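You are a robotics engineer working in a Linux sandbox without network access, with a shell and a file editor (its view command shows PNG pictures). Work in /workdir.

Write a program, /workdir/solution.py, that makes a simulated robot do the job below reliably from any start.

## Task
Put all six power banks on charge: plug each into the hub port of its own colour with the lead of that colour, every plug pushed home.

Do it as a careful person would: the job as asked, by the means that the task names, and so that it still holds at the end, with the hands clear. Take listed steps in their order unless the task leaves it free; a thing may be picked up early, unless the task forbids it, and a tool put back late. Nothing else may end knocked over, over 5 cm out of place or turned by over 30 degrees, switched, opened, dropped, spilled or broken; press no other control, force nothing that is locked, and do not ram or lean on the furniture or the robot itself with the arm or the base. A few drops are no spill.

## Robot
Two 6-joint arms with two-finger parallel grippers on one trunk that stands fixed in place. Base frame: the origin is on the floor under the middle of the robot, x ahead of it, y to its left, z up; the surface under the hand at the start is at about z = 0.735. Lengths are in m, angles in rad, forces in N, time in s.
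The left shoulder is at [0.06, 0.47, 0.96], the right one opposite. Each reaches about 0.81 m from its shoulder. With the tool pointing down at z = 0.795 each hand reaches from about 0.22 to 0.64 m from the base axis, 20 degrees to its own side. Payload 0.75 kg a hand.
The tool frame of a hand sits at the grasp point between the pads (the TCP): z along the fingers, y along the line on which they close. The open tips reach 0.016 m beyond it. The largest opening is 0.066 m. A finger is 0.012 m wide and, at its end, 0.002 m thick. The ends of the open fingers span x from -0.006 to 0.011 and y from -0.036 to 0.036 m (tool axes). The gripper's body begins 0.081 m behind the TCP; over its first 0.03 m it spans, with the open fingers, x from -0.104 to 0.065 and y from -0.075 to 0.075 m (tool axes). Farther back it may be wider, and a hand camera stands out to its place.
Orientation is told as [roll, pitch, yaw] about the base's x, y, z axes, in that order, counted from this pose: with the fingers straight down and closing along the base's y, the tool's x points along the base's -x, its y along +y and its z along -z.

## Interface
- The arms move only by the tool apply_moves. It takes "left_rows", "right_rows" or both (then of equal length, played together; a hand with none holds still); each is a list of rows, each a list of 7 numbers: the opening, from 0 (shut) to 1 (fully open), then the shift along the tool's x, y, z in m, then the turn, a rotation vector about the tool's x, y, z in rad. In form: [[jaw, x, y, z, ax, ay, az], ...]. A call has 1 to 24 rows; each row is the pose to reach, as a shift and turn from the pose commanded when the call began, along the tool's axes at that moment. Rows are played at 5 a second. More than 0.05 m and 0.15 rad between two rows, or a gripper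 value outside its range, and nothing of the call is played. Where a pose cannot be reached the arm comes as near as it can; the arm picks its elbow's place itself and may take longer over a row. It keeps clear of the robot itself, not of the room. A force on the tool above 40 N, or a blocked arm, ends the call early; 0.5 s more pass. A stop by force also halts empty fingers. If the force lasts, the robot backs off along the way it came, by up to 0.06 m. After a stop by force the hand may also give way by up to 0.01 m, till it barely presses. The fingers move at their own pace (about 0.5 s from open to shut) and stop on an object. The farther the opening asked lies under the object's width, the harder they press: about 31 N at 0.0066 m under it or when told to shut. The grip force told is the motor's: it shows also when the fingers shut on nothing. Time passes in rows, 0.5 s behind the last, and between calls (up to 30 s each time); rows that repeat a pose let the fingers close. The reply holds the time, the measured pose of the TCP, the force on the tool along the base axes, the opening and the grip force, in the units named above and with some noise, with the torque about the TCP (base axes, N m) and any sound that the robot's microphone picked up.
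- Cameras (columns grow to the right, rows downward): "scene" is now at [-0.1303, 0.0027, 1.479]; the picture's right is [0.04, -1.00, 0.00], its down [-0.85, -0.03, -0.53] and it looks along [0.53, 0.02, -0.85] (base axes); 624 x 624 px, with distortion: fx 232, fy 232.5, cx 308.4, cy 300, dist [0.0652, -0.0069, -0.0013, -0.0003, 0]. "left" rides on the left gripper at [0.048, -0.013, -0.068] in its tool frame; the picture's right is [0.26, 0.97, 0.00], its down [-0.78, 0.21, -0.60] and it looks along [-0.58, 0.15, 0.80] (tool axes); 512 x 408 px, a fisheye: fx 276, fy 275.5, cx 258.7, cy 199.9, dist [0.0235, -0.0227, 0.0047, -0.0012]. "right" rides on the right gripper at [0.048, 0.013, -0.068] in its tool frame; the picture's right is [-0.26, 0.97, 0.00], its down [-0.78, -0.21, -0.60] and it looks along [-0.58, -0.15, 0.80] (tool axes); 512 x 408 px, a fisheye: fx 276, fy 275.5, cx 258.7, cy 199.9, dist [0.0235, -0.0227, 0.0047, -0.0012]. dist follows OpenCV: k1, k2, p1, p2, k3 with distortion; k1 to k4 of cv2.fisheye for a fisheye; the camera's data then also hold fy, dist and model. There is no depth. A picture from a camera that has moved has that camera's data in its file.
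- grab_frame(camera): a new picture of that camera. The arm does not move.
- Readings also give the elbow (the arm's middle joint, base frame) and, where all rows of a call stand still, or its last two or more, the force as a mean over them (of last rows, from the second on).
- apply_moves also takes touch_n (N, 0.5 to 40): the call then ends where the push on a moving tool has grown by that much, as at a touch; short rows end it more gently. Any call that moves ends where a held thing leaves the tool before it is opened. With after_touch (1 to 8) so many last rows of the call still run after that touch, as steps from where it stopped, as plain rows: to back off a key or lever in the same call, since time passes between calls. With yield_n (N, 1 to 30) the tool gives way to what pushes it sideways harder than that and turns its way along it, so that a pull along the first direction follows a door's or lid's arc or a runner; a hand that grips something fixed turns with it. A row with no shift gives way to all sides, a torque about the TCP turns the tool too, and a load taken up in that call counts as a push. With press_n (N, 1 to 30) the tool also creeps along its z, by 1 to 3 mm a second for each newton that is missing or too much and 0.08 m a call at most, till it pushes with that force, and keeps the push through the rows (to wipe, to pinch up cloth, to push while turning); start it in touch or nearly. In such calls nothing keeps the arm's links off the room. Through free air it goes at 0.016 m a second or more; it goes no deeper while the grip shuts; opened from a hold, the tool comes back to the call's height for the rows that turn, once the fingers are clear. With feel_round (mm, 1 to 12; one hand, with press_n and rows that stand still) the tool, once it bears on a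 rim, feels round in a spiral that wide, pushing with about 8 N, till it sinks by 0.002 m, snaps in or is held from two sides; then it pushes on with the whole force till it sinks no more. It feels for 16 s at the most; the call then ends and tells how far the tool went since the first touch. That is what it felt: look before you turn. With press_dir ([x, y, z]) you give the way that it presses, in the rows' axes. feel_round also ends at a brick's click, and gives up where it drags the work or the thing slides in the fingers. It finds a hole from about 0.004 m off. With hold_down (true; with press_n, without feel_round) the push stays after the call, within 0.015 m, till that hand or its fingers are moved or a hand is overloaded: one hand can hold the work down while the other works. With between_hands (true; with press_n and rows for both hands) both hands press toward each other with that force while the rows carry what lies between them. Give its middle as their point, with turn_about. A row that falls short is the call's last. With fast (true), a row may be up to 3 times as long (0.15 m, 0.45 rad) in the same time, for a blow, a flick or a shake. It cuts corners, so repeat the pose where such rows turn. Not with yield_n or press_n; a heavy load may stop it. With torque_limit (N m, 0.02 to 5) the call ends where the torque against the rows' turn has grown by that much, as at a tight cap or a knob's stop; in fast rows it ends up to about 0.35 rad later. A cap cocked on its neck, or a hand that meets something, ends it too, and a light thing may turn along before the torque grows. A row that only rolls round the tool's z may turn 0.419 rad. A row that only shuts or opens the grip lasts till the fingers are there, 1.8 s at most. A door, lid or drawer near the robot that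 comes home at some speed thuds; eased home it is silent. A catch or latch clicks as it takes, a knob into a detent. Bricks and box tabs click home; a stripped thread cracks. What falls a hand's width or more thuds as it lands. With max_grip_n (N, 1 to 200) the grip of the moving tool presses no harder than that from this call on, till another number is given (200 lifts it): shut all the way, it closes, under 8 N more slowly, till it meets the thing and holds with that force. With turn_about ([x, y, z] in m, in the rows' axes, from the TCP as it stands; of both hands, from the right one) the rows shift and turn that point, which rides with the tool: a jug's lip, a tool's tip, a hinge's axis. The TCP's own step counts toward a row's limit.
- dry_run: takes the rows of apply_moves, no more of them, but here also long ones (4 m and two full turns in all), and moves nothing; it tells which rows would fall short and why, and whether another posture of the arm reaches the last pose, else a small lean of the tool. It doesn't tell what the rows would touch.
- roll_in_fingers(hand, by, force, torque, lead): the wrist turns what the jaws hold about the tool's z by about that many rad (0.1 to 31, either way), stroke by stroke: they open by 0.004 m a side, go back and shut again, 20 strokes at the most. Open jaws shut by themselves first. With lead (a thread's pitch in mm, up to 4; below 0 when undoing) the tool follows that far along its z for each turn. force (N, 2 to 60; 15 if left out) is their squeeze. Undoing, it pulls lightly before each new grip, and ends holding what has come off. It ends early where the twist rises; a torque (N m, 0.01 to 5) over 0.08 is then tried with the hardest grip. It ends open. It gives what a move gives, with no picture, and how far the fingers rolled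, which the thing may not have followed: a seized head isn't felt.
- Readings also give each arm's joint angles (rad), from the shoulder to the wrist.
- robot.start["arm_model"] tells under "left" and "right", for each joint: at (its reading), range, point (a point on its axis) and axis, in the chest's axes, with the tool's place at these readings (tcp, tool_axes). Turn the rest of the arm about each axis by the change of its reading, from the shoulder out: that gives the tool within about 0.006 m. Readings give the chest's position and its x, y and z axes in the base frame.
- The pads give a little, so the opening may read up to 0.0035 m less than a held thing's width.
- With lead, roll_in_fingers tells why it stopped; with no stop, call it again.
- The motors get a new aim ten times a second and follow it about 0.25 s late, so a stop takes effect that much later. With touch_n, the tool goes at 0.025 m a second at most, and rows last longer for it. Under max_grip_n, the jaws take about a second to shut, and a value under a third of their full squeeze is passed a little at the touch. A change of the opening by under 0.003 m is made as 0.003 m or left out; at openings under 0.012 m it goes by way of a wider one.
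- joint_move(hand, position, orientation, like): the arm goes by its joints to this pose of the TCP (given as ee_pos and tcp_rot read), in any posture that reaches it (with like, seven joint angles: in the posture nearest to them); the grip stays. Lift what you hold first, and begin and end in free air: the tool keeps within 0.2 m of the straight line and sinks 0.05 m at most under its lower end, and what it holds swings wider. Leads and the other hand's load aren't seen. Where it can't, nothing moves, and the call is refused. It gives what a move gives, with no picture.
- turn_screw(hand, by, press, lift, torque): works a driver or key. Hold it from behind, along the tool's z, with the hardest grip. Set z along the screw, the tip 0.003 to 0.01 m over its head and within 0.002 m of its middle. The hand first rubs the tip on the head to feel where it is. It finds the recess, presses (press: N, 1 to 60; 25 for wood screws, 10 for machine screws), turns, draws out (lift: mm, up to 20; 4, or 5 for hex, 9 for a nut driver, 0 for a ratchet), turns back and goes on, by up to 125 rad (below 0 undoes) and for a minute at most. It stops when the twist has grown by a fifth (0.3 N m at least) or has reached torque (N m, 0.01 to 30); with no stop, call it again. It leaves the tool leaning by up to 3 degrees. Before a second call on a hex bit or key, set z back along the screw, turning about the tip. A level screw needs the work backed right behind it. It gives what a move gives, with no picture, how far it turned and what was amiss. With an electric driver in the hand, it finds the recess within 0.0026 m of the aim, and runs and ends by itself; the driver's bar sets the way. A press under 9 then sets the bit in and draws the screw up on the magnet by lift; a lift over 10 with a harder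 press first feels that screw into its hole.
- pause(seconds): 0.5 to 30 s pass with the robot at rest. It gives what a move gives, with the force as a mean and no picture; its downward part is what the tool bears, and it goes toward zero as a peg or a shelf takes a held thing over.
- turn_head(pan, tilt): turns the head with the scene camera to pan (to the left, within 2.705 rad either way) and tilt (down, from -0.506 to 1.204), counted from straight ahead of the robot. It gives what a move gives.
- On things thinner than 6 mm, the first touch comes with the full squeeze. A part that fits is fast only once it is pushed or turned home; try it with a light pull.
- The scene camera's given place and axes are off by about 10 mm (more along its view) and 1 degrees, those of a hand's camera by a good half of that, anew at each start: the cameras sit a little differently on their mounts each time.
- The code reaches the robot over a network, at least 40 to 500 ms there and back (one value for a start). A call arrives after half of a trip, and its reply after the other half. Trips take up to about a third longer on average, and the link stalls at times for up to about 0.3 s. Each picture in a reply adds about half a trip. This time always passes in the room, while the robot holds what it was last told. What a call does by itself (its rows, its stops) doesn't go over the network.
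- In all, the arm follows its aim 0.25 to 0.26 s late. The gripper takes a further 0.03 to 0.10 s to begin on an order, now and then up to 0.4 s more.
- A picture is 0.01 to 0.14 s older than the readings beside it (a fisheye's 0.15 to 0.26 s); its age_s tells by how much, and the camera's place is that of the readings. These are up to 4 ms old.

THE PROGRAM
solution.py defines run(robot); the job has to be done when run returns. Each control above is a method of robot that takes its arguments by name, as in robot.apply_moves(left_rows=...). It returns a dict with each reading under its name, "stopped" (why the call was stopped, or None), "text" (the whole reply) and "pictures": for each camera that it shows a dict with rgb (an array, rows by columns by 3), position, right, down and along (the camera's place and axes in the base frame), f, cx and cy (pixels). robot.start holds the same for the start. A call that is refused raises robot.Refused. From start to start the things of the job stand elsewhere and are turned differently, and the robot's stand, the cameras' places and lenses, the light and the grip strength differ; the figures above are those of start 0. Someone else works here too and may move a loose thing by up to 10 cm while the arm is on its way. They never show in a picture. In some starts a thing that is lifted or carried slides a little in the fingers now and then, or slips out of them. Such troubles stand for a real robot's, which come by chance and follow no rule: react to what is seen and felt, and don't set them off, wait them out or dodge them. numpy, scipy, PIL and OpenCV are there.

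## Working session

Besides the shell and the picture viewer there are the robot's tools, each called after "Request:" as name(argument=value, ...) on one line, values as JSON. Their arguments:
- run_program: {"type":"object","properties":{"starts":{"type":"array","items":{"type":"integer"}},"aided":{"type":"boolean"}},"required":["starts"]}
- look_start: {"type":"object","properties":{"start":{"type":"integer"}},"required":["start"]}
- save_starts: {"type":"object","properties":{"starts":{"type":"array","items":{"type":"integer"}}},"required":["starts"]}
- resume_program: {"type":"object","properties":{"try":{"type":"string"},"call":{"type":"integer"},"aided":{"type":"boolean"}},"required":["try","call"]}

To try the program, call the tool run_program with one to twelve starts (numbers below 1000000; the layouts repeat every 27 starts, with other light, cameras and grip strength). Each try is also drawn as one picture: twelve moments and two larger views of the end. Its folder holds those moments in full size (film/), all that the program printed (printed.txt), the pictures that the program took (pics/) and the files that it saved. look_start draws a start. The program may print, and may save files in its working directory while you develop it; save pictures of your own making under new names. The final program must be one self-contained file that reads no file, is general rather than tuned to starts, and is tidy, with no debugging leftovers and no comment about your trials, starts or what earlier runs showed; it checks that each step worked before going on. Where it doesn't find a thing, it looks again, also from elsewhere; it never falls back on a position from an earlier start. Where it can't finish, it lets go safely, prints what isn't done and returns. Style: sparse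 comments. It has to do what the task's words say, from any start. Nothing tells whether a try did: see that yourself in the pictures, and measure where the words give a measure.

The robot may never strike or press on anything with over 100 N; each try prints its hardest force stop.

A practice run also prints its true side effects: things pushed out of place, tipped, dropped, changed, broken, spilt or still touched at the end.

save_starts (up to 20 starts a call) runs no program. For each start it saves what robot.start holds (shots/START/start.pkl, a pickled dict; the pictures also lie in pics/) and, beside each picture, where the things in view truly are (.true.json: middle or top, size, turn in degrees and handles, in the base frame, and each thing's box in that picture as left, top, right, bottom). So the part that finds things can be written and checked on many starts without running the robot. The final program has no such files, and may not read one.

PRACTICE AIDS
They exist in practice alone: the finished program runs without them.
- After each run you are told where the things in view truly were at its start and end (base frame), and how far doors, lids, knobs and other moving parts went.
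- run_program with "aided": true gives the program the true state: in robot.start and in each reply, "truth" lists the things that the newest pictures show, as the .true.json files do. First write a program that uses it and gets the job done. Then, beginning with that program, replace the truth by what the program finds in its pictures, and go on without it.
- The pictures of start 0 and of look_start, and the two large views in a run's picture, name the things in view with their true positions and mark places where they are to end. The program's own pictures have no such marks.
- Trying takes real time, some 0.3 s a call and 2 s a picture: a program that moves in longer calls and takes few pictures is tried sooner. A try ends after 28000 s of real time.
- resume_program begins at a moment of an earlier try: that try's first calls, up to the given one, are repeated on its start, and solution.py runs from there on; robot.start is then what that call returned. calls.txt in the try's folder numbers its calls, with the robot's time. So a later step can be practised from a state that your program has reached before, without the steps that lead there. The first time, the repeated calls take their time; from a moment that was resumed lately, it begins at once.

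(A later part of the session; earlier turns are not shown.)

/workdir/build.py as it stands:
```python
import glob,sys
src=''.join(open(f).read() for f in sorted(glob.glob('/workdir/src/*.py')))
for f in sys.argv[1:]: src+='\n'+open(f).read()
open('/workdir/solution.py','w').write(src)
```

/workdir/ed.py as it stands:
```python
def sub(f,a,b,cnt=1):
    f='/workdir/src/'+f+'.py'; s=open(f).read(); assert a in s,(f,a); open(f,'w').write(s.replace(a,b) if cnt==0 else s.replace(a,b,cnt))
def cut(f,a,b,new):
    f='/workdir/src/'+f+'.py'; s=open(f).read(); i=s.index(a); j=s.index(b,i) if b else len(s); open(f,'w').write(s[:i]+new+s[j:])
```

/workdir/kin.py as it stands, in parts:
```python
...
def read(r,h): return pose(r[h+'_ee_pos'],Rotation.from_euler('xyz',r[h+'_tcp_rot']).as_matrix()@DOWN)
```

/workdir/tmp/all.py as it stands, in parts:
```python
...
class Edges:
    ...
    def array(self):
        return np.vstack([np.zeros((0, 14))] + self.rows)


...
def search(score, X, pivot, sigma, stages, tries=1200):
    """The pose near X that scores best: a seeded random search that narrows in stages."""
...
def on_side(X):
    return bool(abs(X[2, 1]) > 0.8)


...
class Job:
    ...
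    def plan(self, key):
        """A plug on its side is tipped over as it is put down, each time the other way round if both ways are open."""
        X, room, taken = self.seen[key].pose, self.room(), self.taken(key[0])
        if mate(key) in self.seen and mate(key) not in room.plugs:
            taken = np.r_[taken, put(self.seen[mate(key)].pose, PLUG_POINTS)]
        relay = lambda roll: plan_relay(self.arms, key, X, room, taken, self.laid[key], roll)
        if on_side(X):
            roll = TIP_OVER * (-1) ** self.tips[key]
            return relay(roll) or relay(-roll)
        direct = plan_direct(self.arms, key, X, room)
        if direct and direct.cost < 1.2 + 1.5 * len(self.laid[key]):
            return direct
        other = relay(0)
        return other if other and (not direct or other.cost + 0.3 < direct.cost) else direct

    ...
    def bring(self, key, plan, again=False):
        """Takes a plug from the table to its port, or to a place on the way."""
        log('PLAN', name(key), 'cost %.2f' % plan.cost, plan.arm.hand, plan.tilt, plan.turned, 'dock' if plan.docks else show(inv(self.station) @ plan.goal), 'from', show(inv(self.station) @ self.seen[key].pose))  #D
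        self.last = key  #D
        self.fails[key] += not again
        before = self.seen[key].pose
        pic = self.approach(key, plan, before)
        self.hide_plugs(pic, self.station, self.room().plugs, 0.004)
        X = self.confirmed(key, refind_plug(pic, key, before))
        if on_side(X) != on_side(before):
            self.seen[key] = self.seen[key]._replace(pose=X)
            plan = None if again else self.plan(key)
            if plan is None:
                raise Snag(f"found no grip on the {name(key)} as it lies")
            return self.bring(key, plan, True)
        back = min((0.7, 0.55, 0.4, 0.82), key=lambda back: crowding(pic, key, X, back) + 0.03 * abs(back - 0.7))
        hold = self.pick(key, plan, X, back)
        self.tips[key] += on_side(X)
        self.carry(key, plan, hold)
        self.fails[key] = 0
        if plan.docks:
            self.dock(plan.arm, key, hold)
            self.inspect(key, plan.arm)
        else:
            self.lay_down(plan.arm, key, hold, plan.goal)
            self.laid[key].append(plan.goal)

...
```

View /workdir/tmp/b.png

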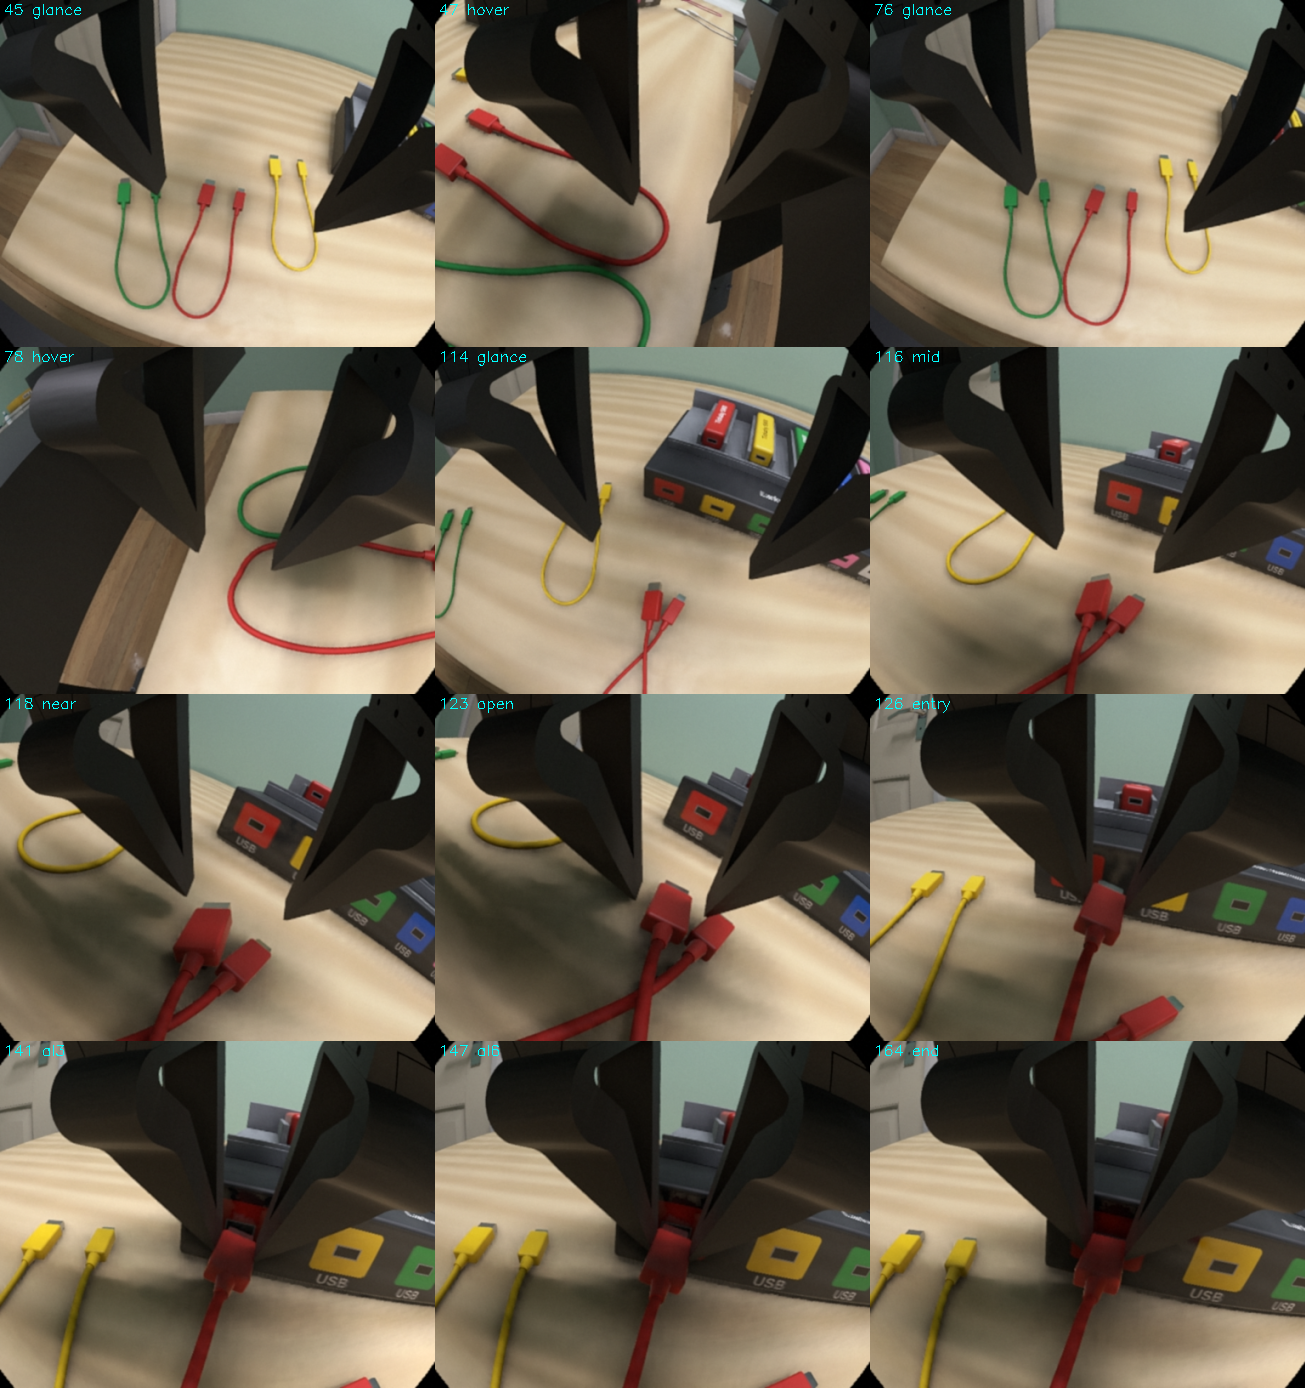

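View /workdir/tmp/a.png

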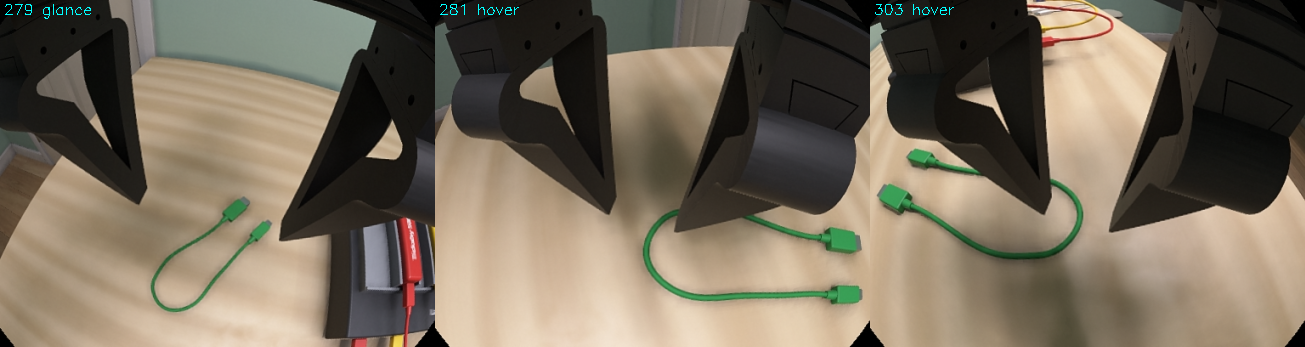

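```bash
cd /workdir; sed -n 1,60p src/c_tplug.py; cat > t_roll.py <<'E'
import glob,re,sys
import numpy as np
rows=[]
for d in sorted(glob.glob('runs/0[34]*_start*')):
    if int(d[5:8])<36: continue
    try: L=open(d+'/printed.txt').read().split('\n')
    except: continue
    kind=None
    for i,l in enumerate(L):
        m=re.search(r'(PLAN|AGAIN) (\w+) (\w+) plug',l)
        if m: kind=m[2]; col=m[3]; rel='dock' in l
        m=re.search(r'near (\S+) (\d+) \[(.*?)\] \[(.*?)\]',l)
        if m: near=np.array(m[4].split(),float); nz=float(m[3].split()[2])
        m=re.search(r'open (\S+) (\d+) .* width (\S+)',l)
        if m:
            e=[re.search(r'entry p (\d+) (\S+)',x) for x in L[i:i+4]]; e=[x for x in e if x]
            from scipy.spatial.transform import Rotation as R
            M=R.from_rotvec(near*np.pi/180).as_matrix()
            roll=np.degrees(np.arcsin(M[2,1]))
            rows.append((kind,float(m[3])*1e3,roll,float(m[1]),float(e[0][2]) if e else -1,d[5:],col,i))
for k in ('wide','narrow'):
    r=[x for x in rows if x[0]==k]
    w=np.array([x[1] for x in r]); print(k,len(r),np.percentile(w,[0,1,5,25,50,75,95,99,100]))
    for x in r:
        if abs(x[2])>10 or x[1]>np.median(w)+0.5 or 0<x[4]<0.7: print('   w %.1f roll %.0f open %.2f entry %.2f'%x[1:5],x[5:])
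E
python3 t_roll.py
```

```text
# ---------------------------------------------------------------- the plugs
# A plug's frame: in the middle of the face that the blade stands on, x along the blade, z out of a broad side.

WIDE, NARROW = 0, 1
BODY = np.array([(0.028, 0.016, 0.008), (0.024, 0.012, 0.008)])
BLADE = np.array([(0.0088, 0.0124, 0.0044), (0.0064, 0.0084, 0.0025)])
BOOT = [0.008, 0.0032, 0.00225]
ROUND = 0.0012
PLUG_TINTS = np.r_[TINTS[:WHITE], [[-0.5, 0.1, 1.2]]]


def name(key):
    return f"{('wide', 'narrow')[key[1]]} {COLOURS[key[0]]} plug"


def mate(key):
    return key[0], 1 - key[1]


def port(key):
    colour, kind = key
    return pose((0, PORT_Y[colour], PORT_Z) if kind == WIDE else (BANK_X, BANK_Y[colour], BANK_Z))


def plug_edges(kind, colour, M, lit=False, bare=True):
    eye, E, tint = inv(M)[:3, 3], Edges(), PLUG_TINTS[colour]
    body, blade = BODY[kind], BLADE[kind]
    E.add_box(eye, body * (-1, -0.5, -0.5), body * (0, 0.5, 0.5), ROUND, 0.0015, tint, 1, lit=lit)
    if bare:
        E.add_box(eye, blade * (0, -0.5, -0.5), blade * (1, 0.5, 0.5), 0.0003, 0.0015, (0, 0, 0), 2)
    for side in (1, -1):
        out = side * np.cross(EX, eye) / (norm(eye[1:]) + 1e-9)
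        E.add(-(body[0] + 0.001) * EX + BOOT[1] * out, -(body[0] + BOOT[0]) * EX + BOOT[2] * out, 6, out, tint * (not lit), 3)
    E = E.array()
    # Drop points that lie in front of another part of the plug, or behind it.
    ray = E[:, :3] - eye
    line = E[:, None, :3] + (ray / np.linalg.norm(ray, axis=1, keepdims=True))[:, None] * np.linspace(-0.03, 0.03, 61)[:, None]
    x, y, z = line[..., 0], abs(line[..., 1]), abs(line[..., 2])
    pad = 0.0006
    in_body = ((x < pad) & (x > -body[0] - pad) & (y < body[1] / 2 + pad) & (z < body[2] / 2 + pad)).any(1)
    in_boot = ((x < -body[0]) & (x > -body[0] - 2 * BOOT[0]) & (np.hypot(y, z) < BOOT[1] + pad)).any(1)
    return E[np.where(E[:, 12] == 1, ~in_boot, ~in_body)]


def lying(x, y, yaw, kind, edgewise=False):
    """A plug on the table, flat or on its side, with the middle of its body at x, y."""
    return flat(x, y, TABLE + BODY[kind][2 - edgewise] / 2, yaw) @ twist((BODY[kind][0] / 2, 0, 0, edgewise * np.pi / 2, 0, 0))


def on_side(X):
    return bool(abs(X[2, 1]) > 0.8)


def righted(X):
    """A plug's frame, rolled so that z comes out of the side that lies uppermost."""
    return X @ pose(R=rot(-np.pi / 2 * round(np.arctan2(X[2, 1], X[2, 2]) / np.pi * 2 if on_side(X) else 2 * (X[2, 2] < 0)) * EX))


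wide 400 [ 6.8 14.7 14.8 14.8 14.9 15.  15.1 15.2 15.3]
   w 6.8 roll 89 open 0.75 entry -1.00 ('036_start19', 'blue', 56)
   w 15.0 roll -4 open 0.62 entry 0.61 ('037_start19', 'white', 431)
   w 15.0 roll -2 open 0.63 entry 0.65 ('037_start22', 'white', 397)
   w 14.8 roll -0 open 0.60 entry 0.54 ('038_start11', 'white', 376)
   w 15.0 roll -2 open 0.66 entry 0.69 ('038_start19', 'white', 401)
   w 15.0 roll -2 open 0.86 entry 0.57 ('038_start5', 'pink', 343)
   w 15.0 roll -1 open 0.79 entry 0.64 ('039_start25', 'pink', 359)
   w 15.1 roll -1 open 0.74 entry 0.67 ('040_start55', 'white', 467)
   w 15.0 roll -3 open 0.73 entry 0.62 ('040_start57', 'white', 490)
   w 15.1 roll 0 open 0.75 entry 0.52 ('040_start61', 'white', 390)
   w 15.1 roll -1 open 0.77 entry 0.58 ('041_start76', 'pink', 299)
   w 15.1 roll -1 open 0.78 entry 0.52 ('041_start76', 'white', 359)
   w 15.1 roll -0 open 0.81 entry 0.49 ('041_start78', 'white', 379)
   w 15.1 roll -2 open 0.85 entry 0.68 ('041_start85', 'pink', 345)
   w 15.0 roll -1 open 0.67 entry 0.66 ('041_start85', 'white', 404)
   w 15.2 roll -1 open 0.29 entry 0.69 ('041_start95', 'yellow', 575)
   w 15.2 roll -31 open 0.61 entry 0.65 ('044_start111', 'red', 95)
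narrow 449 [10.5   10.648 10.8   10.9   10.9   10.9   11.1   11.2   11.2  ]
   w 10.9 roll -1 open 0.85 entry 0.65 ('037_start1', 'white', 443)
   w 11.2 roll -1 open 0.85 entry 0.62 ('038_start6', 'pink', 401)
   w 11.0 roll -1 open 0.56 entry 0.51 ('039_start16', 'white', 395)
   w 11.1 roll 3 open 0.74 entry 0.69 ('039_start17', 'green', 231)
   w 11.1 roll -1 open 0.77 entry 0.69 ('039_start17', 'pink', 382)
   w 10.8 roll -1 open 0.88 entry 0.68 ('039_start17', 'white', 453)
   w 10.9 roll 0 open 0.82 entry 0.67 ('039_start3', 'white', 485)
   w 10.8 roll 3 open 0.61 entry 0.46 ('040_start54', 'blue', 258)
   w 10.9 roll -1 open 0.85 entry 0.52 ('040_start58', 'white', 431)
   w 10.8 roll 2 open 0.81 entry 0.62 ('040_start63', 'yellow', 170)
   w 11.0 roll 1 open 0.74 entry 0.69 ('040_start64', 'red', 181)
   w 11.0 roll 0 open 0.71 entry 0.67 ('040_start64', 'green', 395)
   w 11.0 roll -0 open 0.70 entry 0.69 ('040_start64', 'pink', 598)
   w 11.0 roll 1 open 0.83 entry 0.69 ('041_start78', 'red', 111)
   w 11.0 roll 2 open 0.78 entry 0.66 ('041_start78', 'yellow', 160)
   w 10.6 roll 1 open 0.85 entry 0.62 ('041_start84', 'yellow', 142)
   w 10.9 roll 1 open 0.92 entry 0.68 ('041_start85', 'white', 426)
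   w 10.9 roll 2 open 0.75 entry 0.68 ('041_start90', 'red', 119)
```

```bash
cd /workdir; cat src/f_plan.py; sed -n 60,146p src/c_tplug.py
```

```text
# ---------------------------------------------------------------- choosing grips and ways

CARRY = 0.08
STAND_OFF = 0.02
TILTS = (0.45, 0.55, 0.35, 0.65, 0.25, 0.12, 0.0)
SPARE = 0.012
MIDDLE_PORTS = 0.05
HAIRPIN = 0.15
CORD_JAW = 0.024
PLUG_POINTS = np.outer([0.01, -0.015, -0.04], EX)
LAYING = ((0.15, 0.26), (0.15, 0.16), (0.085, 0.13), (0.06, 0.11), (0.035, 0.085), (0.008, 0.045), (0, 0.015))
Plan = namedtuple("Plan", "cost arm tilt turned goal docks way", defaults=[None])


def grip_pose(X, kind, tilt, turned=False, back=0.7):
    """The tool's pose for taking a plug, the fingertips just clear of what it lies on; a roll is met halfway."""
    at = flat(*put(X, -back * BODY[kind][0] * EX), heading(X)) @ twist((0, 0, 0, np.arcsin(righted(X)[2, 1]) / 2, 0, 0))
    return at @ upright((0.005 * np.sin(tilt) - 0.003) * EZ, np.pi * turned, tilt) @ pose(-TIP * EZ)


def hover(grip):
    return moved(grip, 0.018 * EZ) @ pose(-0.032 * EZ)


def usual_hold(kind, tilt, turned=False):
    return inv(grip_pose(pose(), kind, tilt, turned))


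def effort(arm, poses, width, room):
    """The cost of working at each pose; infinite where the arm or the hand has too little room."""
    cost = arm.strain(poses) ** 2
    near = np.flatnonzero(cost < 0.72)
    gaps = np.zeros(len(cost))
    if len(near):
        gaps[near] = clearance(np.array(poses)[near], width, room)
    return np.where(gaps > 0.005, cost + ramp(gaps, 0.012, 0.005) * 0.5, np.inf)


def passable(arm, poses, width, room, margin):
    path = trace([poses[0], *poses], 0.015, 0.06)
    strain, gaps = arm.strain(path), clearance(path, width, room)
    return strain.max() < max(1, strain[0] + 0.05) and gaps.min() > min(margin, gaps[0] - 0.002, gaps[-1] - 0.002)


def eased(arm, T, height):
    """The pose with its fingertips at least so high, drawn toward the shoulder or pushed from it where that is needed."""
    T = moved(T, max(0, TABLE + height + TIP - T[2, 3]) * EZ)
    inward = np.r_[arm.points[1][:2] - T[:2, 3], 0]
    options = [moved(T, t * inward / norm(inward)) for t in (0, 0.015, 0.03, 0.06, -0.03, -0.06)]
    return options[np.maximum(arm.strain(options), 0.6).argmin()]


def at_ease(arm, T):
    away = T[:2, 3] - arm.points[1][:2]
    return eased(arm, upright(T[:3, 3], np.arctan2(away[1], away[0]), 0), 0.15)


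def free_way(arm, goal, width, room):
    """A way for the empty hand that stays above the leads."""
    here = arm.tool
    up, over = eased(arm, here, 0.13), eased(arm, goal, 0.13)
    ways = [[up, over, goal], [up, at_ease(arm, up), over, goal], [up, at_ease(arm, over), over, goal],
            [up, at_ease(arm, up), at_ease(arm, over), over, goal]]
    if norm(gap(here, goal)[:2]) < 0.03:
        ways.insert(0, [goal])
    return next((way for way in ways if passable(arm, [here] + way, width, room, 0.012)), None)


def carry_way(arm, key, hold, start, end, room):
    """Tool poses that draw a lead low and sideways along the front of the hub, so that its other end stays on the table."""
    a, b, width = inv(room.station) @ start, inv(room.station) @ end, BODY[key[1]][1]
    slide = [X @ inv(hold) for X in (start, moved(start, 0.012 * EZ), moved(end, 0.012 * EZ), end)]
    if b[2, 3] < 0.02 and norm(gap(a, b)[:3]) < 0.075 and passable(arm, slide, width, room, 0.008):
        return slide[1:]
    spots = [a[:2, 3]]
    if a[0, 3] > -0.035 and abs(a[1, 3]) > 0.18:
        spots.append(np.array([-0.045, np.sign(a[1, 3]) * 0.24]))
    sidelong = key[1] == WIDE and 0.02 < b[2, 3] and 0.02 < b[1, 3] - a[1, 3] < 0.2 and all(other[0] <= key[0] for other in room.plugs)
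    spots.append(np.array([min(b[0, 3], -0.045), b[1, 3] - min(0.04, b[1, 3] - a[1, 3]) * sidelong]))
    lengths = np.cumsum([0] + [norm(q - p) + 1e-6 for p, q in zip(spots, spots[1:])])
    marks = np.unique(np.r_[min(0.04, lengths[-1] / 3), lengths[1:], max(lengths[-1] - 0.07, lengths[-1] * 2 / 3)])
    points = np.c_[np.interp(marks, lengths, [p[0] for p in spots]), np.interp(marks, lengths, [p[1] for p in spots])]
    share = marks / lengths[-1]
    even = heading(a) + (heading(b) - heading(a)) * share
    ahead = np.sign(b[1, 3] - a[1, 3]) * np.minimum(1, 3 * np.minimum(share, 1 - share) + 0.5 * (share < 1) * (share > 0.5))
    for veer in (1.0, 0.5, 0) if mate(key) not in room.plugs and abs(b[1, 3] - a[1, 3]) > 0.15 else (0,):
        for dip in (0, 0.2, 0.4):
            plugs = [room.station @ flat(x, y, max(CARRY - 0.04 * sidelong, b[2, 3]), yaw + veer * turn) @ pose(R=rot((0, dip * (t < 1) * np.sign(-hold[0, 0]), 0)))
                     for (x, y), yaw, turn, t in zip(points, even, ahead, share)]
            way = [X @ inv(hold) for X in [moved(start, 0.02 * EZ)] + plugs + [end]]
            if passable(arm, [start @ inv(hold)] + way, width, room, 0.008):
                return way
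    return None


def towed(spot, poses, kind):
    """About where a lead's other plug comes to lie when this one is carried through the poses."""
    for X in trace(poses, 0.02, 0.2):
        lead = put(X, -(BODY[kind][0] + 0.05) * EX)[:2]
        spot = lead + (spot - lead) * min(1, 0.19 / norm(spot - lead))
    return spot


def stand_off(key, station):
    return station @ port(key) @ pose(-(BLADE[key[1]][0] + STAND_OFF) * EX)


def dock_effort(arm, key, hold, room):
    """An arm that works at the far end of the hub leaves the other no room to hold the hub down."""
    poses = [stand_off(key, room.station) @ inv(hold), room.station @ port(key) @ inv(hold)]
    strain = arm.strain(poses)
    if strain[1] > 0.85 or np.isinf(effort(arm, poses[:1], BODY[key[1]][1], room)[0]):
        return np.inf
    return strain.max() ** 2 + (arm.side * port(key)[1, 3] < -MIDDLE_PORTS)


def grips(arms, key, X, room, turned=False):
    poses = [grip_pose(X, key[1], tilt, turned) for tilt in TILTS]
    for arm in arms:
        costs = effort(arm, poses, girth(X, key[1]) + SPARE, room) + np.where(arm.strain([hover(T) for T in poses]) < 0.95, 0, np.inf)
        yield from ((cost, arm, tilt) for cost, tilt in zip(costs, TILTS) if np.isfinite(cost))


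def with_way(plans, key, X, room):
    """The cheapest of the plans for which there is a way to carry the plug."""
    for plan in sorted((plan for plan in plans if np.isfinite(plan.cost)), key=lambda plan: plan.cost):
        way = carry_way(plan.arm, key, usual_hold(key[1], plan.tilt, plan.turned), righted(X), plan.goal, room)
        if way:
            return plan._replace(way=way)
    return None


def plan_direct(arms, key, X, room):
    """One grip from the table to the port."""
    docking = lambda arm, tilt: 2 * dock_effort(arm, key, usual_hold(key[1], tilt), room) + 6 * (tilt - 0.45) ** 2
    return with_way([Plan(cost + docking(arm, tilt), arm, tilt, False, stand_off(key, room.station), True)
                     for cost, arm, tilt in grips(arms, key, X, room)], key, X, room)


def onward(arms, key, spots, room):
    """For each pose of a plug on the table, the cost of taking it from there to its port."""
    cost = np.full(len(spots), np.inf)
    for arm, tilt in product(arms, TILTS):
        hold = usual_hold(key[1], tilt)
        docking = 2 * dock_effort(arm, key, hold, room) + 6 * (tilt - 0.45) ** 2
        if np.isfinite(docking):
            cost = np.minimum(cost, docking + 1.5 * effort(arm, spots @ inv(hold), BODY[key[1]][1] + SPARE, room))
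    return cost


def plan_relay(arms, key, X, room, taken, tried, roll):
    """A move to a free place on the table from which one grip reaches the port; the plug is put down with this roll.

    tried: poses in which the plug was put down before, to no avail.
    """
    kind, width = key[1], BODY[key[1]][1] + SPARE
    grid = np.array([(x, y, yaw) for x in np.arange(-0.14, -0.035, 0.02) for y in np.arange(-0.34, 0.35, 0.02) for yaw in np.linspace(-1.5, 1.5, 7)])
    spots = np.array([room.station @ flat(x, y, BODY[kind][2] / 2, yaw) for x, y, yaw in grid])
    along = put_all(spots, PLUG_POINTS)
    free = np.linalg.norm(along[:, :, None, :2] - taken[None, None, :, :2], axis=-1).min((1, 2))
    cost = 3 * ramp(free, 0.045, 0.015) + 0.15 * grid[:, 2] ** 2 + 3 * np.linalg.norm(spots[:, :2, 3] - X[:2, 3], axis=1)
    cost += 2 * ramp(along[:, :, 0].min(1), room.edge + 0.05, room.edge + 0.015)
    for T in tried:
        cost += ramp(np.linalg.norm((spots - T)[:, :2, 3] / 0.08, axis=1) + np.linalg.norm((spots - T)[:, :2, 0], axis=1), 1, 0)
    ok = along[:, :, 0].min(1) > room.edge + 0.012
    if mate(key) in room.plugs:
        ok &= np.linalg.norm(along[:, 2] - put(room.station @ port(mate(key)), -0.06 * EX), axis=1) < 0.2
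    spots, cost = spots[ok], cost[ok] + onward(arms, key, spots[ok], room)
    ok = np.isfinite(cost)
    spots, cost, options = spots[ok] @ twist((0, 0, 0.01 * abs(roll), roll, 0, 0)), cost[ok], []
    for turned in (False, True) if len(spots) else ():
        for first, arm, tilt in grips(arms, key, X, room, turned):
            total = cost + first + turned + (tilt - 0.35) ** 2 + effort(arm, spots @ inv(usual_hold(kind, tilt, turned)), width, room)
            options += [Plan(total[k], arm, tilt, turned, spots[k], False) for k in np.argsort(total)[:4]]
    return with_way(options, key, X, room)


def berth(colour):
    """Where a lead's plugs should lie before they are plugged in: clear of the loop that the lead before it makes."""
    return np.array([-0.05, PORT_Y[colour] - 0.09])


def lane(colour):
    """The room in front of the hub that a lead needs while it is plugged in."""
    return (-0.21, berth(colour)[1] - 0.04, 0), (0, PORT_Y[colour] + 0.01, 0)


def places(arms, colour, room, taken):
    """The best free places for a lead, as poses of the point between its plugs, each with a cost."""
    grid = np.array(list(product(np.arange(-0.095, 0.25, 0.015), berth(colour)[1] + np.arange(-0.72, 0.72, 0.015), np.linspace(-0.9, 1.2, 8))))
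    spots = room.station @ twists(np.c_[grid[:, :2], np.zeros((len(grid), 3)), grid[:, 2]])
    points = put_all(spots, np.array([(x, y, 0) for x in np.linspace(0.01, -HAIRPIN, 7) for y in (-0.028, 0.028)]))
    free = KDTree(taken[:, :2]).query(points[..., :2])[0]
    from_hub = box_gap(put(inv(room.station), points), *HUB[0]).min(1)
    depth = points[:, :6, 0].min(1) - room.edge
    cost = 10 * np.linalg.norm(grid[:, :2] - berth(colour), axis=1) + grid[:, 2] ** 2 + 3 * ramp(free[:, :6].min(1), 0.04, 0.01)
    cost += ramp(free.min(1), 0.03, 0) + ramp(from_hub, 0.04, 0.01) + 2 * ramp(depth, 0.05, 0.02)
    ok = (free[:, :6].min(1) > 0.012) & (from_hub > np.where(grid[:, 0] < -0.03, 0.018, 0.05)) & (depth > 0.02)
    ok &= (abs(points[..., 1] - room.station[1, 3]).max(1) < 0.5) & (points[..., 0].min(1) > PLATFORM[1][0] - 0.013)
    # A lead that is left short of its berth has to lie where the right hand can take it on.
    short, bends = grid[:, 1] > berth(colour)[1] + 0.04, points[:, -2:].mean(1)
    cost += short * 3 * (ramp(np.linalg.norm((bends - arms[1].points[1])[:, :2], axis=1), 0.55, 0.68) + ramp(bends[:, 0], 0.27, 0.23))
    best = np.concatenate([np.flatnonzero(among)[np.argsort(cost[among])[:count]] for among, count in ((ok & ~short, 400), (ok & short, 120))])
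    spots, cost = spots[best], cost[best]
    for kind, y in ((WIDE, 0.028), (NARROW, -0.028)) if len(best) else ():
        cost += 0.6 * np.minimum(onward(arms, (colour, kind), spots @ pose((0, y, BODY[kind][2] / 2)), room), 1.5)
    return spots, cost


def cord_grip(line, i, turn, tilt, lean):
    """The tool's pose for taking a cord at a point of its line, leaning along the cord by `tilt` and across it by `lean`."""
    along = line[i - 2] - line[i + 2]
    tips = flat(*line[i, :2], max(line[i, 2] - 0.01, TABLE - 0.002), np.arctan2(along[1], along[0]))
    return tips @ pose(R=rot(lean * EX)) @ upright((0, 0, 0), turn, tilt) @ pose(-TIP * EZ)


def way_out(line, room):
    """The pull along the table that frees a cord, if it runs under a corner of the hub."""
    under = box_gap(put(inv(room.station), line) * (1, 1, 0), *HUB[0]) < 0.006
    outward = np.sign(((line - put(room.station, np.mean(HUB[0], 0))) * across(line)).sum(1))
    pull = (across(line) * outward[:, None])[under].sum(0)
    return 0.06 * pull / (norm(pull) + 1e-9) + 0.01 * under.any() * EZ


def ferry_ways(arm, turn, line, i, spots, costs, room):
    """Ways to ferry a lead with this grip, each with its cost and its spot; the hand may lean otherwise at the end."""
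    ahead = across(line)[i] * np.sign(across(line)[i] @ (line.mean(0) - line[i]))
    bend = flat(*line[i, :2], TABLE, np.arctan2(ahead[1], ahead[0]))
    leans = np.array(list(product((0, 0.3, -0.3, 0.55, -0.55, 0.8, 1.0), (0, 0.25, -0.25, 0.45, -0.45))))
    grips = np.array([cord_grip(line, i, turn, *lean) for lean in leans])
    # The lift slants away from the robot's platform, whose edge could catch the hanging plugs.
    pull = way_out(line, room)
    lift = pull + (max(0, PLATFORM[1][0] + 0.11 - line[i, 0] - pull[0]), 0, LAYING[0][1])
    first = effort(arm, grips, CORD_JAW, room) + np.maximum(arm.strain(pose(lift) @ grips), 0.5) ** 4
    first = np.where(leans[:, 0] < 0.6, first + leans ** 2 @ (1.5, 6), np.inf)
    for lean, H in zip(leans, inv(bend) @ grips) if np.isfinite(first).any() else ():
        joined = first + ((leans - lean) ** 2).sum(1)
        G, poses = grips[joined.argmin()], np.array([spots @ pose((x - HAIRPIN, 0, z)) @ H for x, z in LAYING])
        strains = np.array([arm.strain(stage) for stage in poses])
        for early in range(4):
            end = len(LAYING) - early
            total = costs + joined.min() + strains[:end].max(0) ** 2 + 0.3 * lean @ lean + 0.1 * early ** 2
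            ok = np.flatnonzero(strains[:end].max(0) < 0.88)
            ok = ok[np.argsort(total[ok])[:40]]
            for k in ok[clearance(poses[end - 1, ok], 0.014, room) > 0.01][:2] if len(ok) else ():
                yield total[k], [G, moved(G, pull), moved(G, lift), *poses[:end, k]], spots[k]


def plan_ferry(arms, line, crowd, spots, costs, room):
    """Lifts a lead by the middle of its cord till it hangs, and lays it out with its plugs at one of the spots.

    crowd: a cost for each point of the line.  Gives the arm, the point's number, the tool's poses and the spot.
    """
    holds = sorted((crowd[i] + 0.06 * (i - middle(line)) ** 2, i) for i in range(middle(line) - 2, middle(line) + 3) if line[i, 0] > room.edge - 0.04)
    for own, i in holds if len(spots) else ():
        options = [(cost, arm, way, spot) for arm, turn in product(arms, (0, np.pi)) if own < 0.9
                   for cost, way, spot in ferry_ways(arm, turn, line, i, spots, costs, room)]
        for cost, arm, way, spot in sorted(options, key=lambda option: option[0]):
            if passable(arm, way, 0.004, room, 0.008):
                log('  ferry cost %.2f' % (own + cost), arm.hand, i - middle(line), len(way), show(inv(room.station) @ spot), 'lean %.2f' % way[0][2, 1])  #D
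                return arm, i, way, spot
    return None


def plan_draw(arms, key, X, other, bend, room, taken):
    """A short pull on a plug that brings the middle of its cord into the open, away from the robot and the table's edge."""
    kind, along = key[1], put(X, -BODY[key[1]][0] * EX) - bend
    along = along * (1, 1, 0) / norm(along[:2])
    pulls = np.array([d * rot(a * EZ) @ along for d in (0.03, 0.045, 0.06) for a in np.linspace(-0.9, 0.9, 7)])
    spots, bends = np.array([moved(X, pull) for pull in pulls]), bend + 0.7 * np.outer(pulls @ along, along)
    body, tree = put_all(spots, PLUG_POINTS), KDTree(taken[:, :2])
    free = KDTree(np.r_[taken[:, :2], put(other, PLUG_POINTS)[:, :2]]).query(body[..., :2])[0].min(1)
    cost = 3 * ramp(free, 0.035, 0.015) + 2 * ramp(tree.query(bends[:, :2])[0], 0.025, 0.005) + 10 * (X - other)[:3, 3] @ along
    cost += 30 * np.maximum(max(room.edge, PLATFORM[1][0] + 0.08) - bends[:, 0], 0) + ((pulls - np.outer(pulls @ along, along)) ** 2).sum(1) * 300
    cost[(free < 0.012) | (body[..., 0].min(1) < room.edge + 0.02) | (box_gap(put(inv(room.station), body), *HUB[0]).min(1) < 0.012)] = np.inf
    options = []
    for first, arm, tilt in grips(arms, key, X, room):
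        total = cost + first + (tilt - 0.35) ** 2 + effort(arm, spots @ inv(usual_hold(kind, tilt)), BODY[kind][1] + SPARE, room)
        options.append(Plan(total.min(), arm, tilt, False, spots[total.argmin()], False))
    return with_way(options, key, X, room)


def plan_brace(arm, key, station):
    """The bank to press on, as near to the hub's middle as the other hand at the port allows, and the pose for it."""
    spots = [(bank, station @ upright((x, BANK_Y[bank], BANK_TOP), -arm.side * turn, tilt) @ pose(-TIP * EZ))
             for bank in np.argsort(abs(BANK_Y)) if (BANK_Y[bank] - port(key)[1, 3]) * arm.side > 0.16
             for x in (0.09, 0.07) for turn in (0.5, 0.8) for tilt in (0.45, 0.6)]
    costs = [max(arm.strain([T, moved(T, 0.04 * EZ)]).max(), 0.5) + 0.003 * k for k, (_, T) in enumerate(spots)]
    return spots[np.argmin(costs)] if spots and min(costs) < 0.95 else None


def plan_tug(arms, key, line, room, taken, crowd):
    """Where to take a cord, and where to draw it so that the plug at the line's start comes to lie in the open.

    crowd: a cost for each point of the line.  Gives the arm, the point's number and the tool's poses.
    """
    options, boxes = [], [HUB[0]] + [plug_box(other) for other in room.plugs]
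    pulls = np.array([(d * np.cos(a), d * np.sin(a), 0) for d in (0.04, 0.07, 0.1) for a in np.arange(24) * 15 * DEG])
    for i in range(3, min(len(line) - 2, 30)):
        along, rod = line[i - 2] - line[i + 2], line[i] - line[0]
        if abs(along[2]) > 0.6 * norm(along) or line[i, 2] < TABLE or np.isinf(crowd[i]):
            continue
        ends = line[i] + pulls
        trail = (line[0] - ends) * (1, 1, 0)
        trail /= np.linalg.norm(trail, axis=1, keepdims=True) + 1e-9
        plug = (ends + (norm(rod) + 0.015) * trail) * (1, 1, 0) + CORD_Z * EZ
        gaps = np.min([box_gap(put(inv(room.station), plug), *box) for box in boxes], 0)
        free = np.linalg.norm(plug[:, None, :2] - taken[None, :, :2], axis=-1).min(1)
        cost = 3 * ramp(gaps, 0.06, 0) + ramp(free, 0.04, 0.01) + 3 * ramp(plug[:, 0], room.edge + 0.05, room.edge)
        cost += 0.5 * (1 - trail @ room.station[:3, 0]) + 6 * i * LINK + crowd[i]
        ok = pulls @ rod > 0.2 * np.linalg.norm(pulls, axis=1) * norm(rod)
        if mate(key) in room.plugs:
            ok &= np.linalg.norm(ends - boot_end(room.station @ port(mate(key)), 1 - key[1]), axis=1) < CORD - i * LINK - 0.025
        for k in np.flatnonzero(ok)[np.argsort(cost[ok])[:4]]:
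            for arm in arms:
                for turn, tilt, lean in product((0, np.pi), (0.3, 0, 0.55), (0, 0.35, -0.35)):
                    G = cord_grip(line, i, turn, tilt, lean)
                    way = [G, moved(G, 0.006 * EZ), moved(G, 0.7 * pulls[k] + 0.006 * EZ), moved(G, pulls[k] + (CORD_Z + 0.012 - put(G, TIP * EZ)[2]) * EZ)]
                    strain = arm.strain(way).max()
                    if strain < 0.85:
                        options.append((cost[k] + strain ** 2 + abs(lean), arm, i, way))
    for _, arm, i, way in sorted(options, key=lambda option: option[0]):
        if clearance(way[:1], 0.02, room)[0] > 0.006 and clearance(way[-1:], 0.016, room)[0] > 0.015 and passable(arm, way, 0.004, room, 0.008):
            return arm, i, way
    return None

def girth(X, kind):
    return BODY[kind][1 + on_side(X)]


def plug_probes(kind, colour, M, gap):
    """Points that must show the plug's colour (+1) and points that must not (-1), with weights."""
    E = plug_edges(kind, colour, M)
    rim = E[E[:, 12] != 2]
    core = [(-t * BODY[kind][0], 0, 0) for t in (0.3, 0.5, 0.7)] + [(-BODY[kind][0] - t * BOOT[0], 0, 0) for t in (0.3, 0.6, 0.9, 1.2)]
    on, off = np.r_[rim[:, :3] - gap * rim[:, 6:9], np.repeat(core, 3, 0)], rim[:, :3] + gap * rim[:, 6:9]
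    return np.r_[on, off], np.r_[np.full(len(on), 1 / len(on)), np.full(len(off), -1 / len(off))]


def colour_score(pic, image, P, weights):
    uv = pic.pixels(P)
    shade = cv2.remap(image, uv[..., 0].astype(np.float32), uv[..., 1].astype(np.float32), cv2.INTER_LINEAR)
    return np.where(pic.sees(uv), shade, 0.5 - 0.15 * np.sign(weights)) @ weights


def nudged(pic, key, X):
    """A plug's pose, shifted along the table to where its colour fits it best."""
    P, weights = plug_probes(key[1], key[0], inv(pic.cam) @ X, 0.001)
    grid = np.array([(a, b, 0) for a, b in product(np.linspace(-0.008, 0.008, 17), repeat=2)])
    scores = colour_score(pic, pic.maps[key[0]], put(X, P) + grid[:, None], weights) - 5 * np.linalg.norm(grid, axis=1)
    return moved(X, grid[scores.argmax()])


def thick_spots(pic, colour, centre, radius):
    """Places on the table where the colour lies thicker than a cord."""
    cell = 0.001
    xs, ys = (np.arange(c - radius, c + radius, cell) for c in centre[:2])
    top, seen = pic.from_above(pic.maps[colour], xs, ys, TABLE + 0.005)
    top = top * seen
    fill = cv2.GaussianBlur(cv2.blur(top, (11, 11)), (0, 0), 3)
    broad = cv2.dilate(cv2.blur(top, (35, 35)), np.ones((25, 25))) > 0.9
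    spots = []
    for i, j in sorted(np.argwhere((fill > 0.45) & ~broad & (fill == cv2.dilate(fill, np.ones((15, 15))))), key=lambda p: -fill[p[0], p[1]]):
        spot = np.array([xs[i], ys[j]])
        if all(norm(spot - other) > 0.012 for other in spots):
            spots.append(spot)
    return spots[:5]


def plug_guess(pic, colour, kind, spot):
    """The score and the pose on the table that best explain the colour near a spot."""
    def tried(x, y, yaw, span, edgewise):
        X = lying(x, y, yaw, kind, edgewise)
        P, weights = plug_probes(kind, colour, inv(pic.cam) @ X, 0.0013)
        grid = np.array([(a, b, 0) for a in np.linspace(-span, span, 7) for b in np.linspace(-span, span, 7)])
        scores = colour_score(pic, pic.maps[colour], put(X, P) + grid[:, None], weights) - 0.13 * edgewise
        k = scores.argmax()
        return scores[k], x + grid[k, 0], y + grid[k, 1], yaw, edgewise

    def best(edgewise):
        rough = sorted((tried(*spot, yaw, 0.0048, edgewise) for yaw in np.arange(0, 360, 15) * DEG), reverse=True)
        return max(tried(x, y, yaw + d * DEG, 0.0018, edgewise) for _, x, y, yaw, _ in rough[:3] for d in (-5, 0, 5))

    level = best(False)
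    score, x, y, yaw, edgewise = level if level[0] > 0.85 else max(level, best(True))
    return score, lying(x, y, yaw, kind, edgewise)


def fit_plug(pic, key, X, sigma, starts=(), seated=False):
    """The best fit from each of the starts, and from a little nearer and farther along the line of sight."""
    colour, kind = key
    views = [(pic, pic.cam, lambda M: plug_edges(kind, colour, M, colour == WHITE, not seated))]
    pivot = X if seated else X @ pose(-0.6 * BODY[kind][0] * EX)
    fit = lambda start: Fit(views, X, pivot, np.array(sigma), (5, 3, 2, 1.5), start=start, groups=3, grow=0.25)
    best = max(map(fit, starts or [X]), key=lambda fit: fit.merit)
    ray = best.pose[:3, 3] - pic.cam[:3, 3]
    others = [fit(pose(t * ray) @ best.pose) for t in (-0.04, 0.04)] if best.share < 0.9 else []
    return max([best] + others, key=lambda fit: fit.merit)


def refind_plug(pic, key, X):
    """The fit of a plug on the table near the pose X; its cord may hold it rolled."""
    colour, kind = key
    guesses = [X] + [plug_guess(pic, colour, kind, at)[1] for at in thick_spots(pic, colour, put(X, -0.012 * EX), 0.035)]
    guesses = [lying(*put(G, -BODY[kind][0] / 2 * EX)[:2], heading(G), kind) for G in guesses if abs(wrap(heading(G) - heading(X))) < 0.3]
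    merit = lambda fit: fit.merit
    level = max((fit_plug(pic, key, G, (0.004, 0.004, 0.006, 0.05, 0.07, 0.08), [G @ pose(-t * EX) for t in (0, 0.004, 0.008)]) for G in guesses), key=merit)
    if level.share > 0.85:
        return level
    rolls = [twist((x, 0, 0.003, roll, 0, 0)) for x in (0, -0.004) for roll in (-1.1, -0.7, -0.35, 0.35, 0.7, 1.1, 1.57)]
    rolled = max((fit_plug(pic, key, G, (0.004, 0.004, 0.006, 0.7, 0.12, 0.1), [G @ roll for roll in rolls]) for G in guesses), key=merit)
    return rolled if rolled.merit > level.merit + 6 else level
```

```bash
cd /workdir; python3 - <<'E'
from ed import *
sub('c_tplug','''def righted(X):''','''def askew(X):
    return bool(abs(X[2, 1]) > 0.35)


def righted(X):''')
sub('g_job','''        if direct and direct.cost < 1.2 + 1.5 * len(self.laid[key]):
            return direct
        other = relay(0)
        return other if other and (not direct or other.cost + 0.3 < direct.cost) else direct''','''        cost = direct.cost + 2.2 * askew(X) if direct else np.inf
        other = relay(0) if cost > 1.2 + 1.5 * len(self.laid[key]) else None
        return other if other and other.cost + 0.3 < cost else direct''')
sub('g_job','''        if on_side(X) != on_side(before):
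            self.seen''','''        if on_side(X) != on_side(before) or askew(X) and plan.docks and not again:
            self.seen''')
E
python3 build.py xlib.py; python3 lint.py; cat xlib.py; cat final.py; cat t_plan.py | head -40
```

```text
undefined {}
unused ['SCENE', 'run']
set only []
no attr []


import pickle, traceback
np.set_printoptions(suppress=True,linewidth=250,precision=1)
PLAYS=[]; CALLS=[0]; SHOTS=[]; LIMIT=[24]; SCENE=False; JOB=[None]
def log(*a): print(*a)
class Rec:
    def __init__(s,r): s.r=r; s.start=r.start; s.Refused=r.Refused
    def __getattr__(s,name):
        f=getattr(s.r,name)
        def g(**kw):
            CALLS[0]+=1; return f(**kw)
        return g
def show(T): return '%s %s'%(T[:3,3]*1e3,rotvec(T)/DEG)
def shot(a,tag,margin=2):
    p=a.look(margin); j=JOB[0]
    SHOTS.append(dict(tag=tag,n=CALLS[0],hand=a.hand,cam=p.cam,tool=a.tool,read=a.read,mount=a.mount,width=a.width,lens=(p.f,p.c,p.k),S=j.station,home=set(j.home),offered=set(j.offered),told=p.told))
    print('[%d]'%CALLS[0],end='')
    return p
def txt(a): return [l for l in a.reply['text'].split('\n') if not l.startswith(('left_','right_','chest','head','time','left j','right j'))]
_play=Arm.play
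def play(self,aims,jaw=None,**how):
    try: _play(self,aims,jaw,**how)
    finally:
        r=self.reply; h=self.hand
        PLAYS.append(dict(n=CALLS[0],hand=h,aim=self.aim,read=self.read,q=self.q,lag=self.lag,force=self.force,ft=r[h+'_ft_force'],torque=r[h+'_torque'],J=self.forward(self.q)[1],raw=r[h+'_joint angles'],text=txt(self),last=aims[-3:],keys=[k for k in r if 'mean' in k]))
Arm.play=play
def run(robot):
    job=JOB[0]=Job(Rec(robot))
    try: job.work(); job.finish()
    except Exception: traceback.print_exc(file=__import__('sys').stdout)
    finally:
        pickle.dump(SHOTS,open('shots.pkl','wb')); pickle.dump(PLAYS,open('plays.pkl','wb'))
        print(' '*2300); print('RESULT',len(job.home),'home; tries',sum(job.tries.values()),'missing',' '.join(COLOURS[k[0]][0]+'WN'[k[1]] for k in KEYS if k not in job.home))
import glob,re
src=''.join(open(f).read() for f in sorted(glob.glob('/workdir/src/*.py')))
src=''.join(l for l in src.splitlines(True) if not l.rstrip().endswith('#D'))
src=re.sub(r"shot\(([\w.]+), (?:'\w+'|tag)(?:, (\d))?\)",lambda m:'%s.look(%s)'%(m[1],m[2] or ''),src)
src=src.replace(', tag,',',').replace(', tag)',')')
src=re.sub(r", '(?:edge|glance|cord|entry|down|end|again)'(?=[,)])",'',src).replace(", 'al%d' % k",'')
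open('/workdir/solution.py','w').write(src)
print([l for l in src.splitlines() if re.search(r"log\(|shot\(|\btag\b|SHOTS|CALLS|show\(|#D|info\b",l)])
print([l.strip()[:90] for l in src.splitlines() if re.search(r"[ (]'\w+'",l)])
from dev import *
import time
class Rb: start=pickle.load(open('shots/0/start.pkl','rb'))
info=pickle.load(open('tmp/lay.pkl','rb'))
job=Job(Rb)
for s,(S,names) in info.items():
    job.station=S; job.edge=min(.27,S[0,3]-.17); job.seen={}; out=[]; t0=time.time()
    for key in KEYS:
        t=names.get(name(key))
        if t: job.seen[key]=Sighting(flat(*t['centre'],(t['yaw']+90)*DEG)@pose(((BODY[key[1]][0]+BOOT[0]-BLADE[key[1]][0])/2,0,0)),1,0)
    for key in job.seen:
        if key[1]!=(key[0]<3): continue
        p=job.plan(key)
        out.append(COLOURS[key[0]][0]+':'+('NONE' if p is None else '%s%s %.2f c%.1f'%(p.arm.hand[0].upper(),'' if p.docks else '*',p.tilt,p.cost)))
    print(s,' | '.join(out),'%.1fs'%(time.time()-t0))
```

```bash
cd /workdir; grep -h "^S \|\]S " runs/04[014]*/printed.txt | cut -c1-60 | sort | uniq | awk '{print}' | head -60
```

```text
S [ 352.1 -140.5  735. ] [0.  0.  1.2] [(array([ 0.1, -2.1, 
S [ 352.4 -140.3  735. ] [0.  0.  1.2] [(array([ 0.2, -2. , 
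S [ 352.4 -140.4  735. ] [0.  0.  1.2] [(array([ 0.2, -2.1, 
S [ 381.5 -119.6  735. ] [  0.    0.  -13.9] [(array([-0.3, 
S [ 381.5 -119.7  735. ] [  0.    0.  -13.9] [(array([-0.3, 
S [ 381.5 -119.8  735. ] [  0.    0.  -13.9] [(array([-0.3, 
S [ 455.  -130.6  735. ] [0.  0.  1.4] [(array([ 0.4, -5. , 
S [ 471.3 -103.2  735. ] [ 0.   0.  10.5] [(array([-0.3,  1.
S [ 476.3 -124.3  735. ] [  0.    0.  -11.5] [(array([0.1, 0
S [357.8   4.7 735. ] [ 0.   0.  -3.4] [(array([-0. , -0. , 
S [358.   5. 735.] [ 0.   0.  -3.4] [(array([-0. , -0.2, -1.
S [387.1   0.9 735. ] [0.  0.  1.9] [(array([-0.2,  4.6, -1.
S [396.  -72.9 735. ] [  0.    0.  -11.9] [(array([-1.1, -5.
S [396.4 -72.6 735. ] [  0.    0.  -11.8] [(array([-0.9, -5.
S [397.3 -84.  735. ] [ 0.   0.  -0.7] [(array([ 0. ,  9.7, 
S [401.6 -49.8 735. ] [0.  0.  2.5] [(array([ 0.1, -3.6, -0.
S [414.2 -82.9 735. ] [  0.   0. -10.] [(array([ 1.8, 10.6, 
S [414.3 -83.1 735. ] [  0.    0.  -10.1] [(array([ 2.4, 10.
S [414.5 -82.7 735. ] [  0.   0. -10.] [(array([ 1.7, 10.7, 
S [420.5 -15.6 735. ] [  0.    0.  -13.9] [(array([ 0.9,  3.
S [424.8  78.8 735. ] [ 0.   0.  -7.9] [(array([-0.2, -0.8, 
S [425.   78.8 735. ] [ 0.   0.  -7.8] [(array([-0.1, -0.7, 
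S [430.8  20.3 735. ] [  0.    0.  -14.4] [(array([-0.2, -0.
S [431.1  20.1 735. ] [  0.    0.  -14.5] [(array([-0.2, -0.
S [431.2  20.1 735. ] [  0.    0.  -14.5] [(array([-0.1, -0.
S [441.4 -32.9 735. ] [ 0.   0.  -8.3] [(array([-0.1, -0.4, 
S [449.2  17.1 735. ] [  0.    0.  -10.1] [(array([ 0.2,  1.
S [455.3  69.2 735. ] [ 0.   0.  -5.7] [(array([-0.8, -4.4, 
S [457.   29.3 735. ] [ 0.   0.  -0.9] [(array([ 0. , -6.8, 
S [457.4  29.3 735. ] [ 0.   0.  -0.8] [(array([-0.2, -6.5, 
S [460.    5.6 735. ] [0.  0.  1.6] [(array([-0.6, 10.5, -3.
S [466.1 -52.5 735. ] [0. 0. 5.] [(array([ 0.4, -3.5, -6.9])
S [484.6  38.5 735. ] [0.  0.  2.3] [(array([ 0.1, -2.1, -2.
S [489.2 -42.3 735. ] [0.  0.  3.4] [(array([-0.1,  0.9, -1.
S [489.8 -42.8 735. ] [0.  0.  3.3] [(array([-0.1,  1.3, -1.
S [491.6   1.9 735. ] [0.  0.  1.4] [(array([-0.2,  6.7, -4.
```

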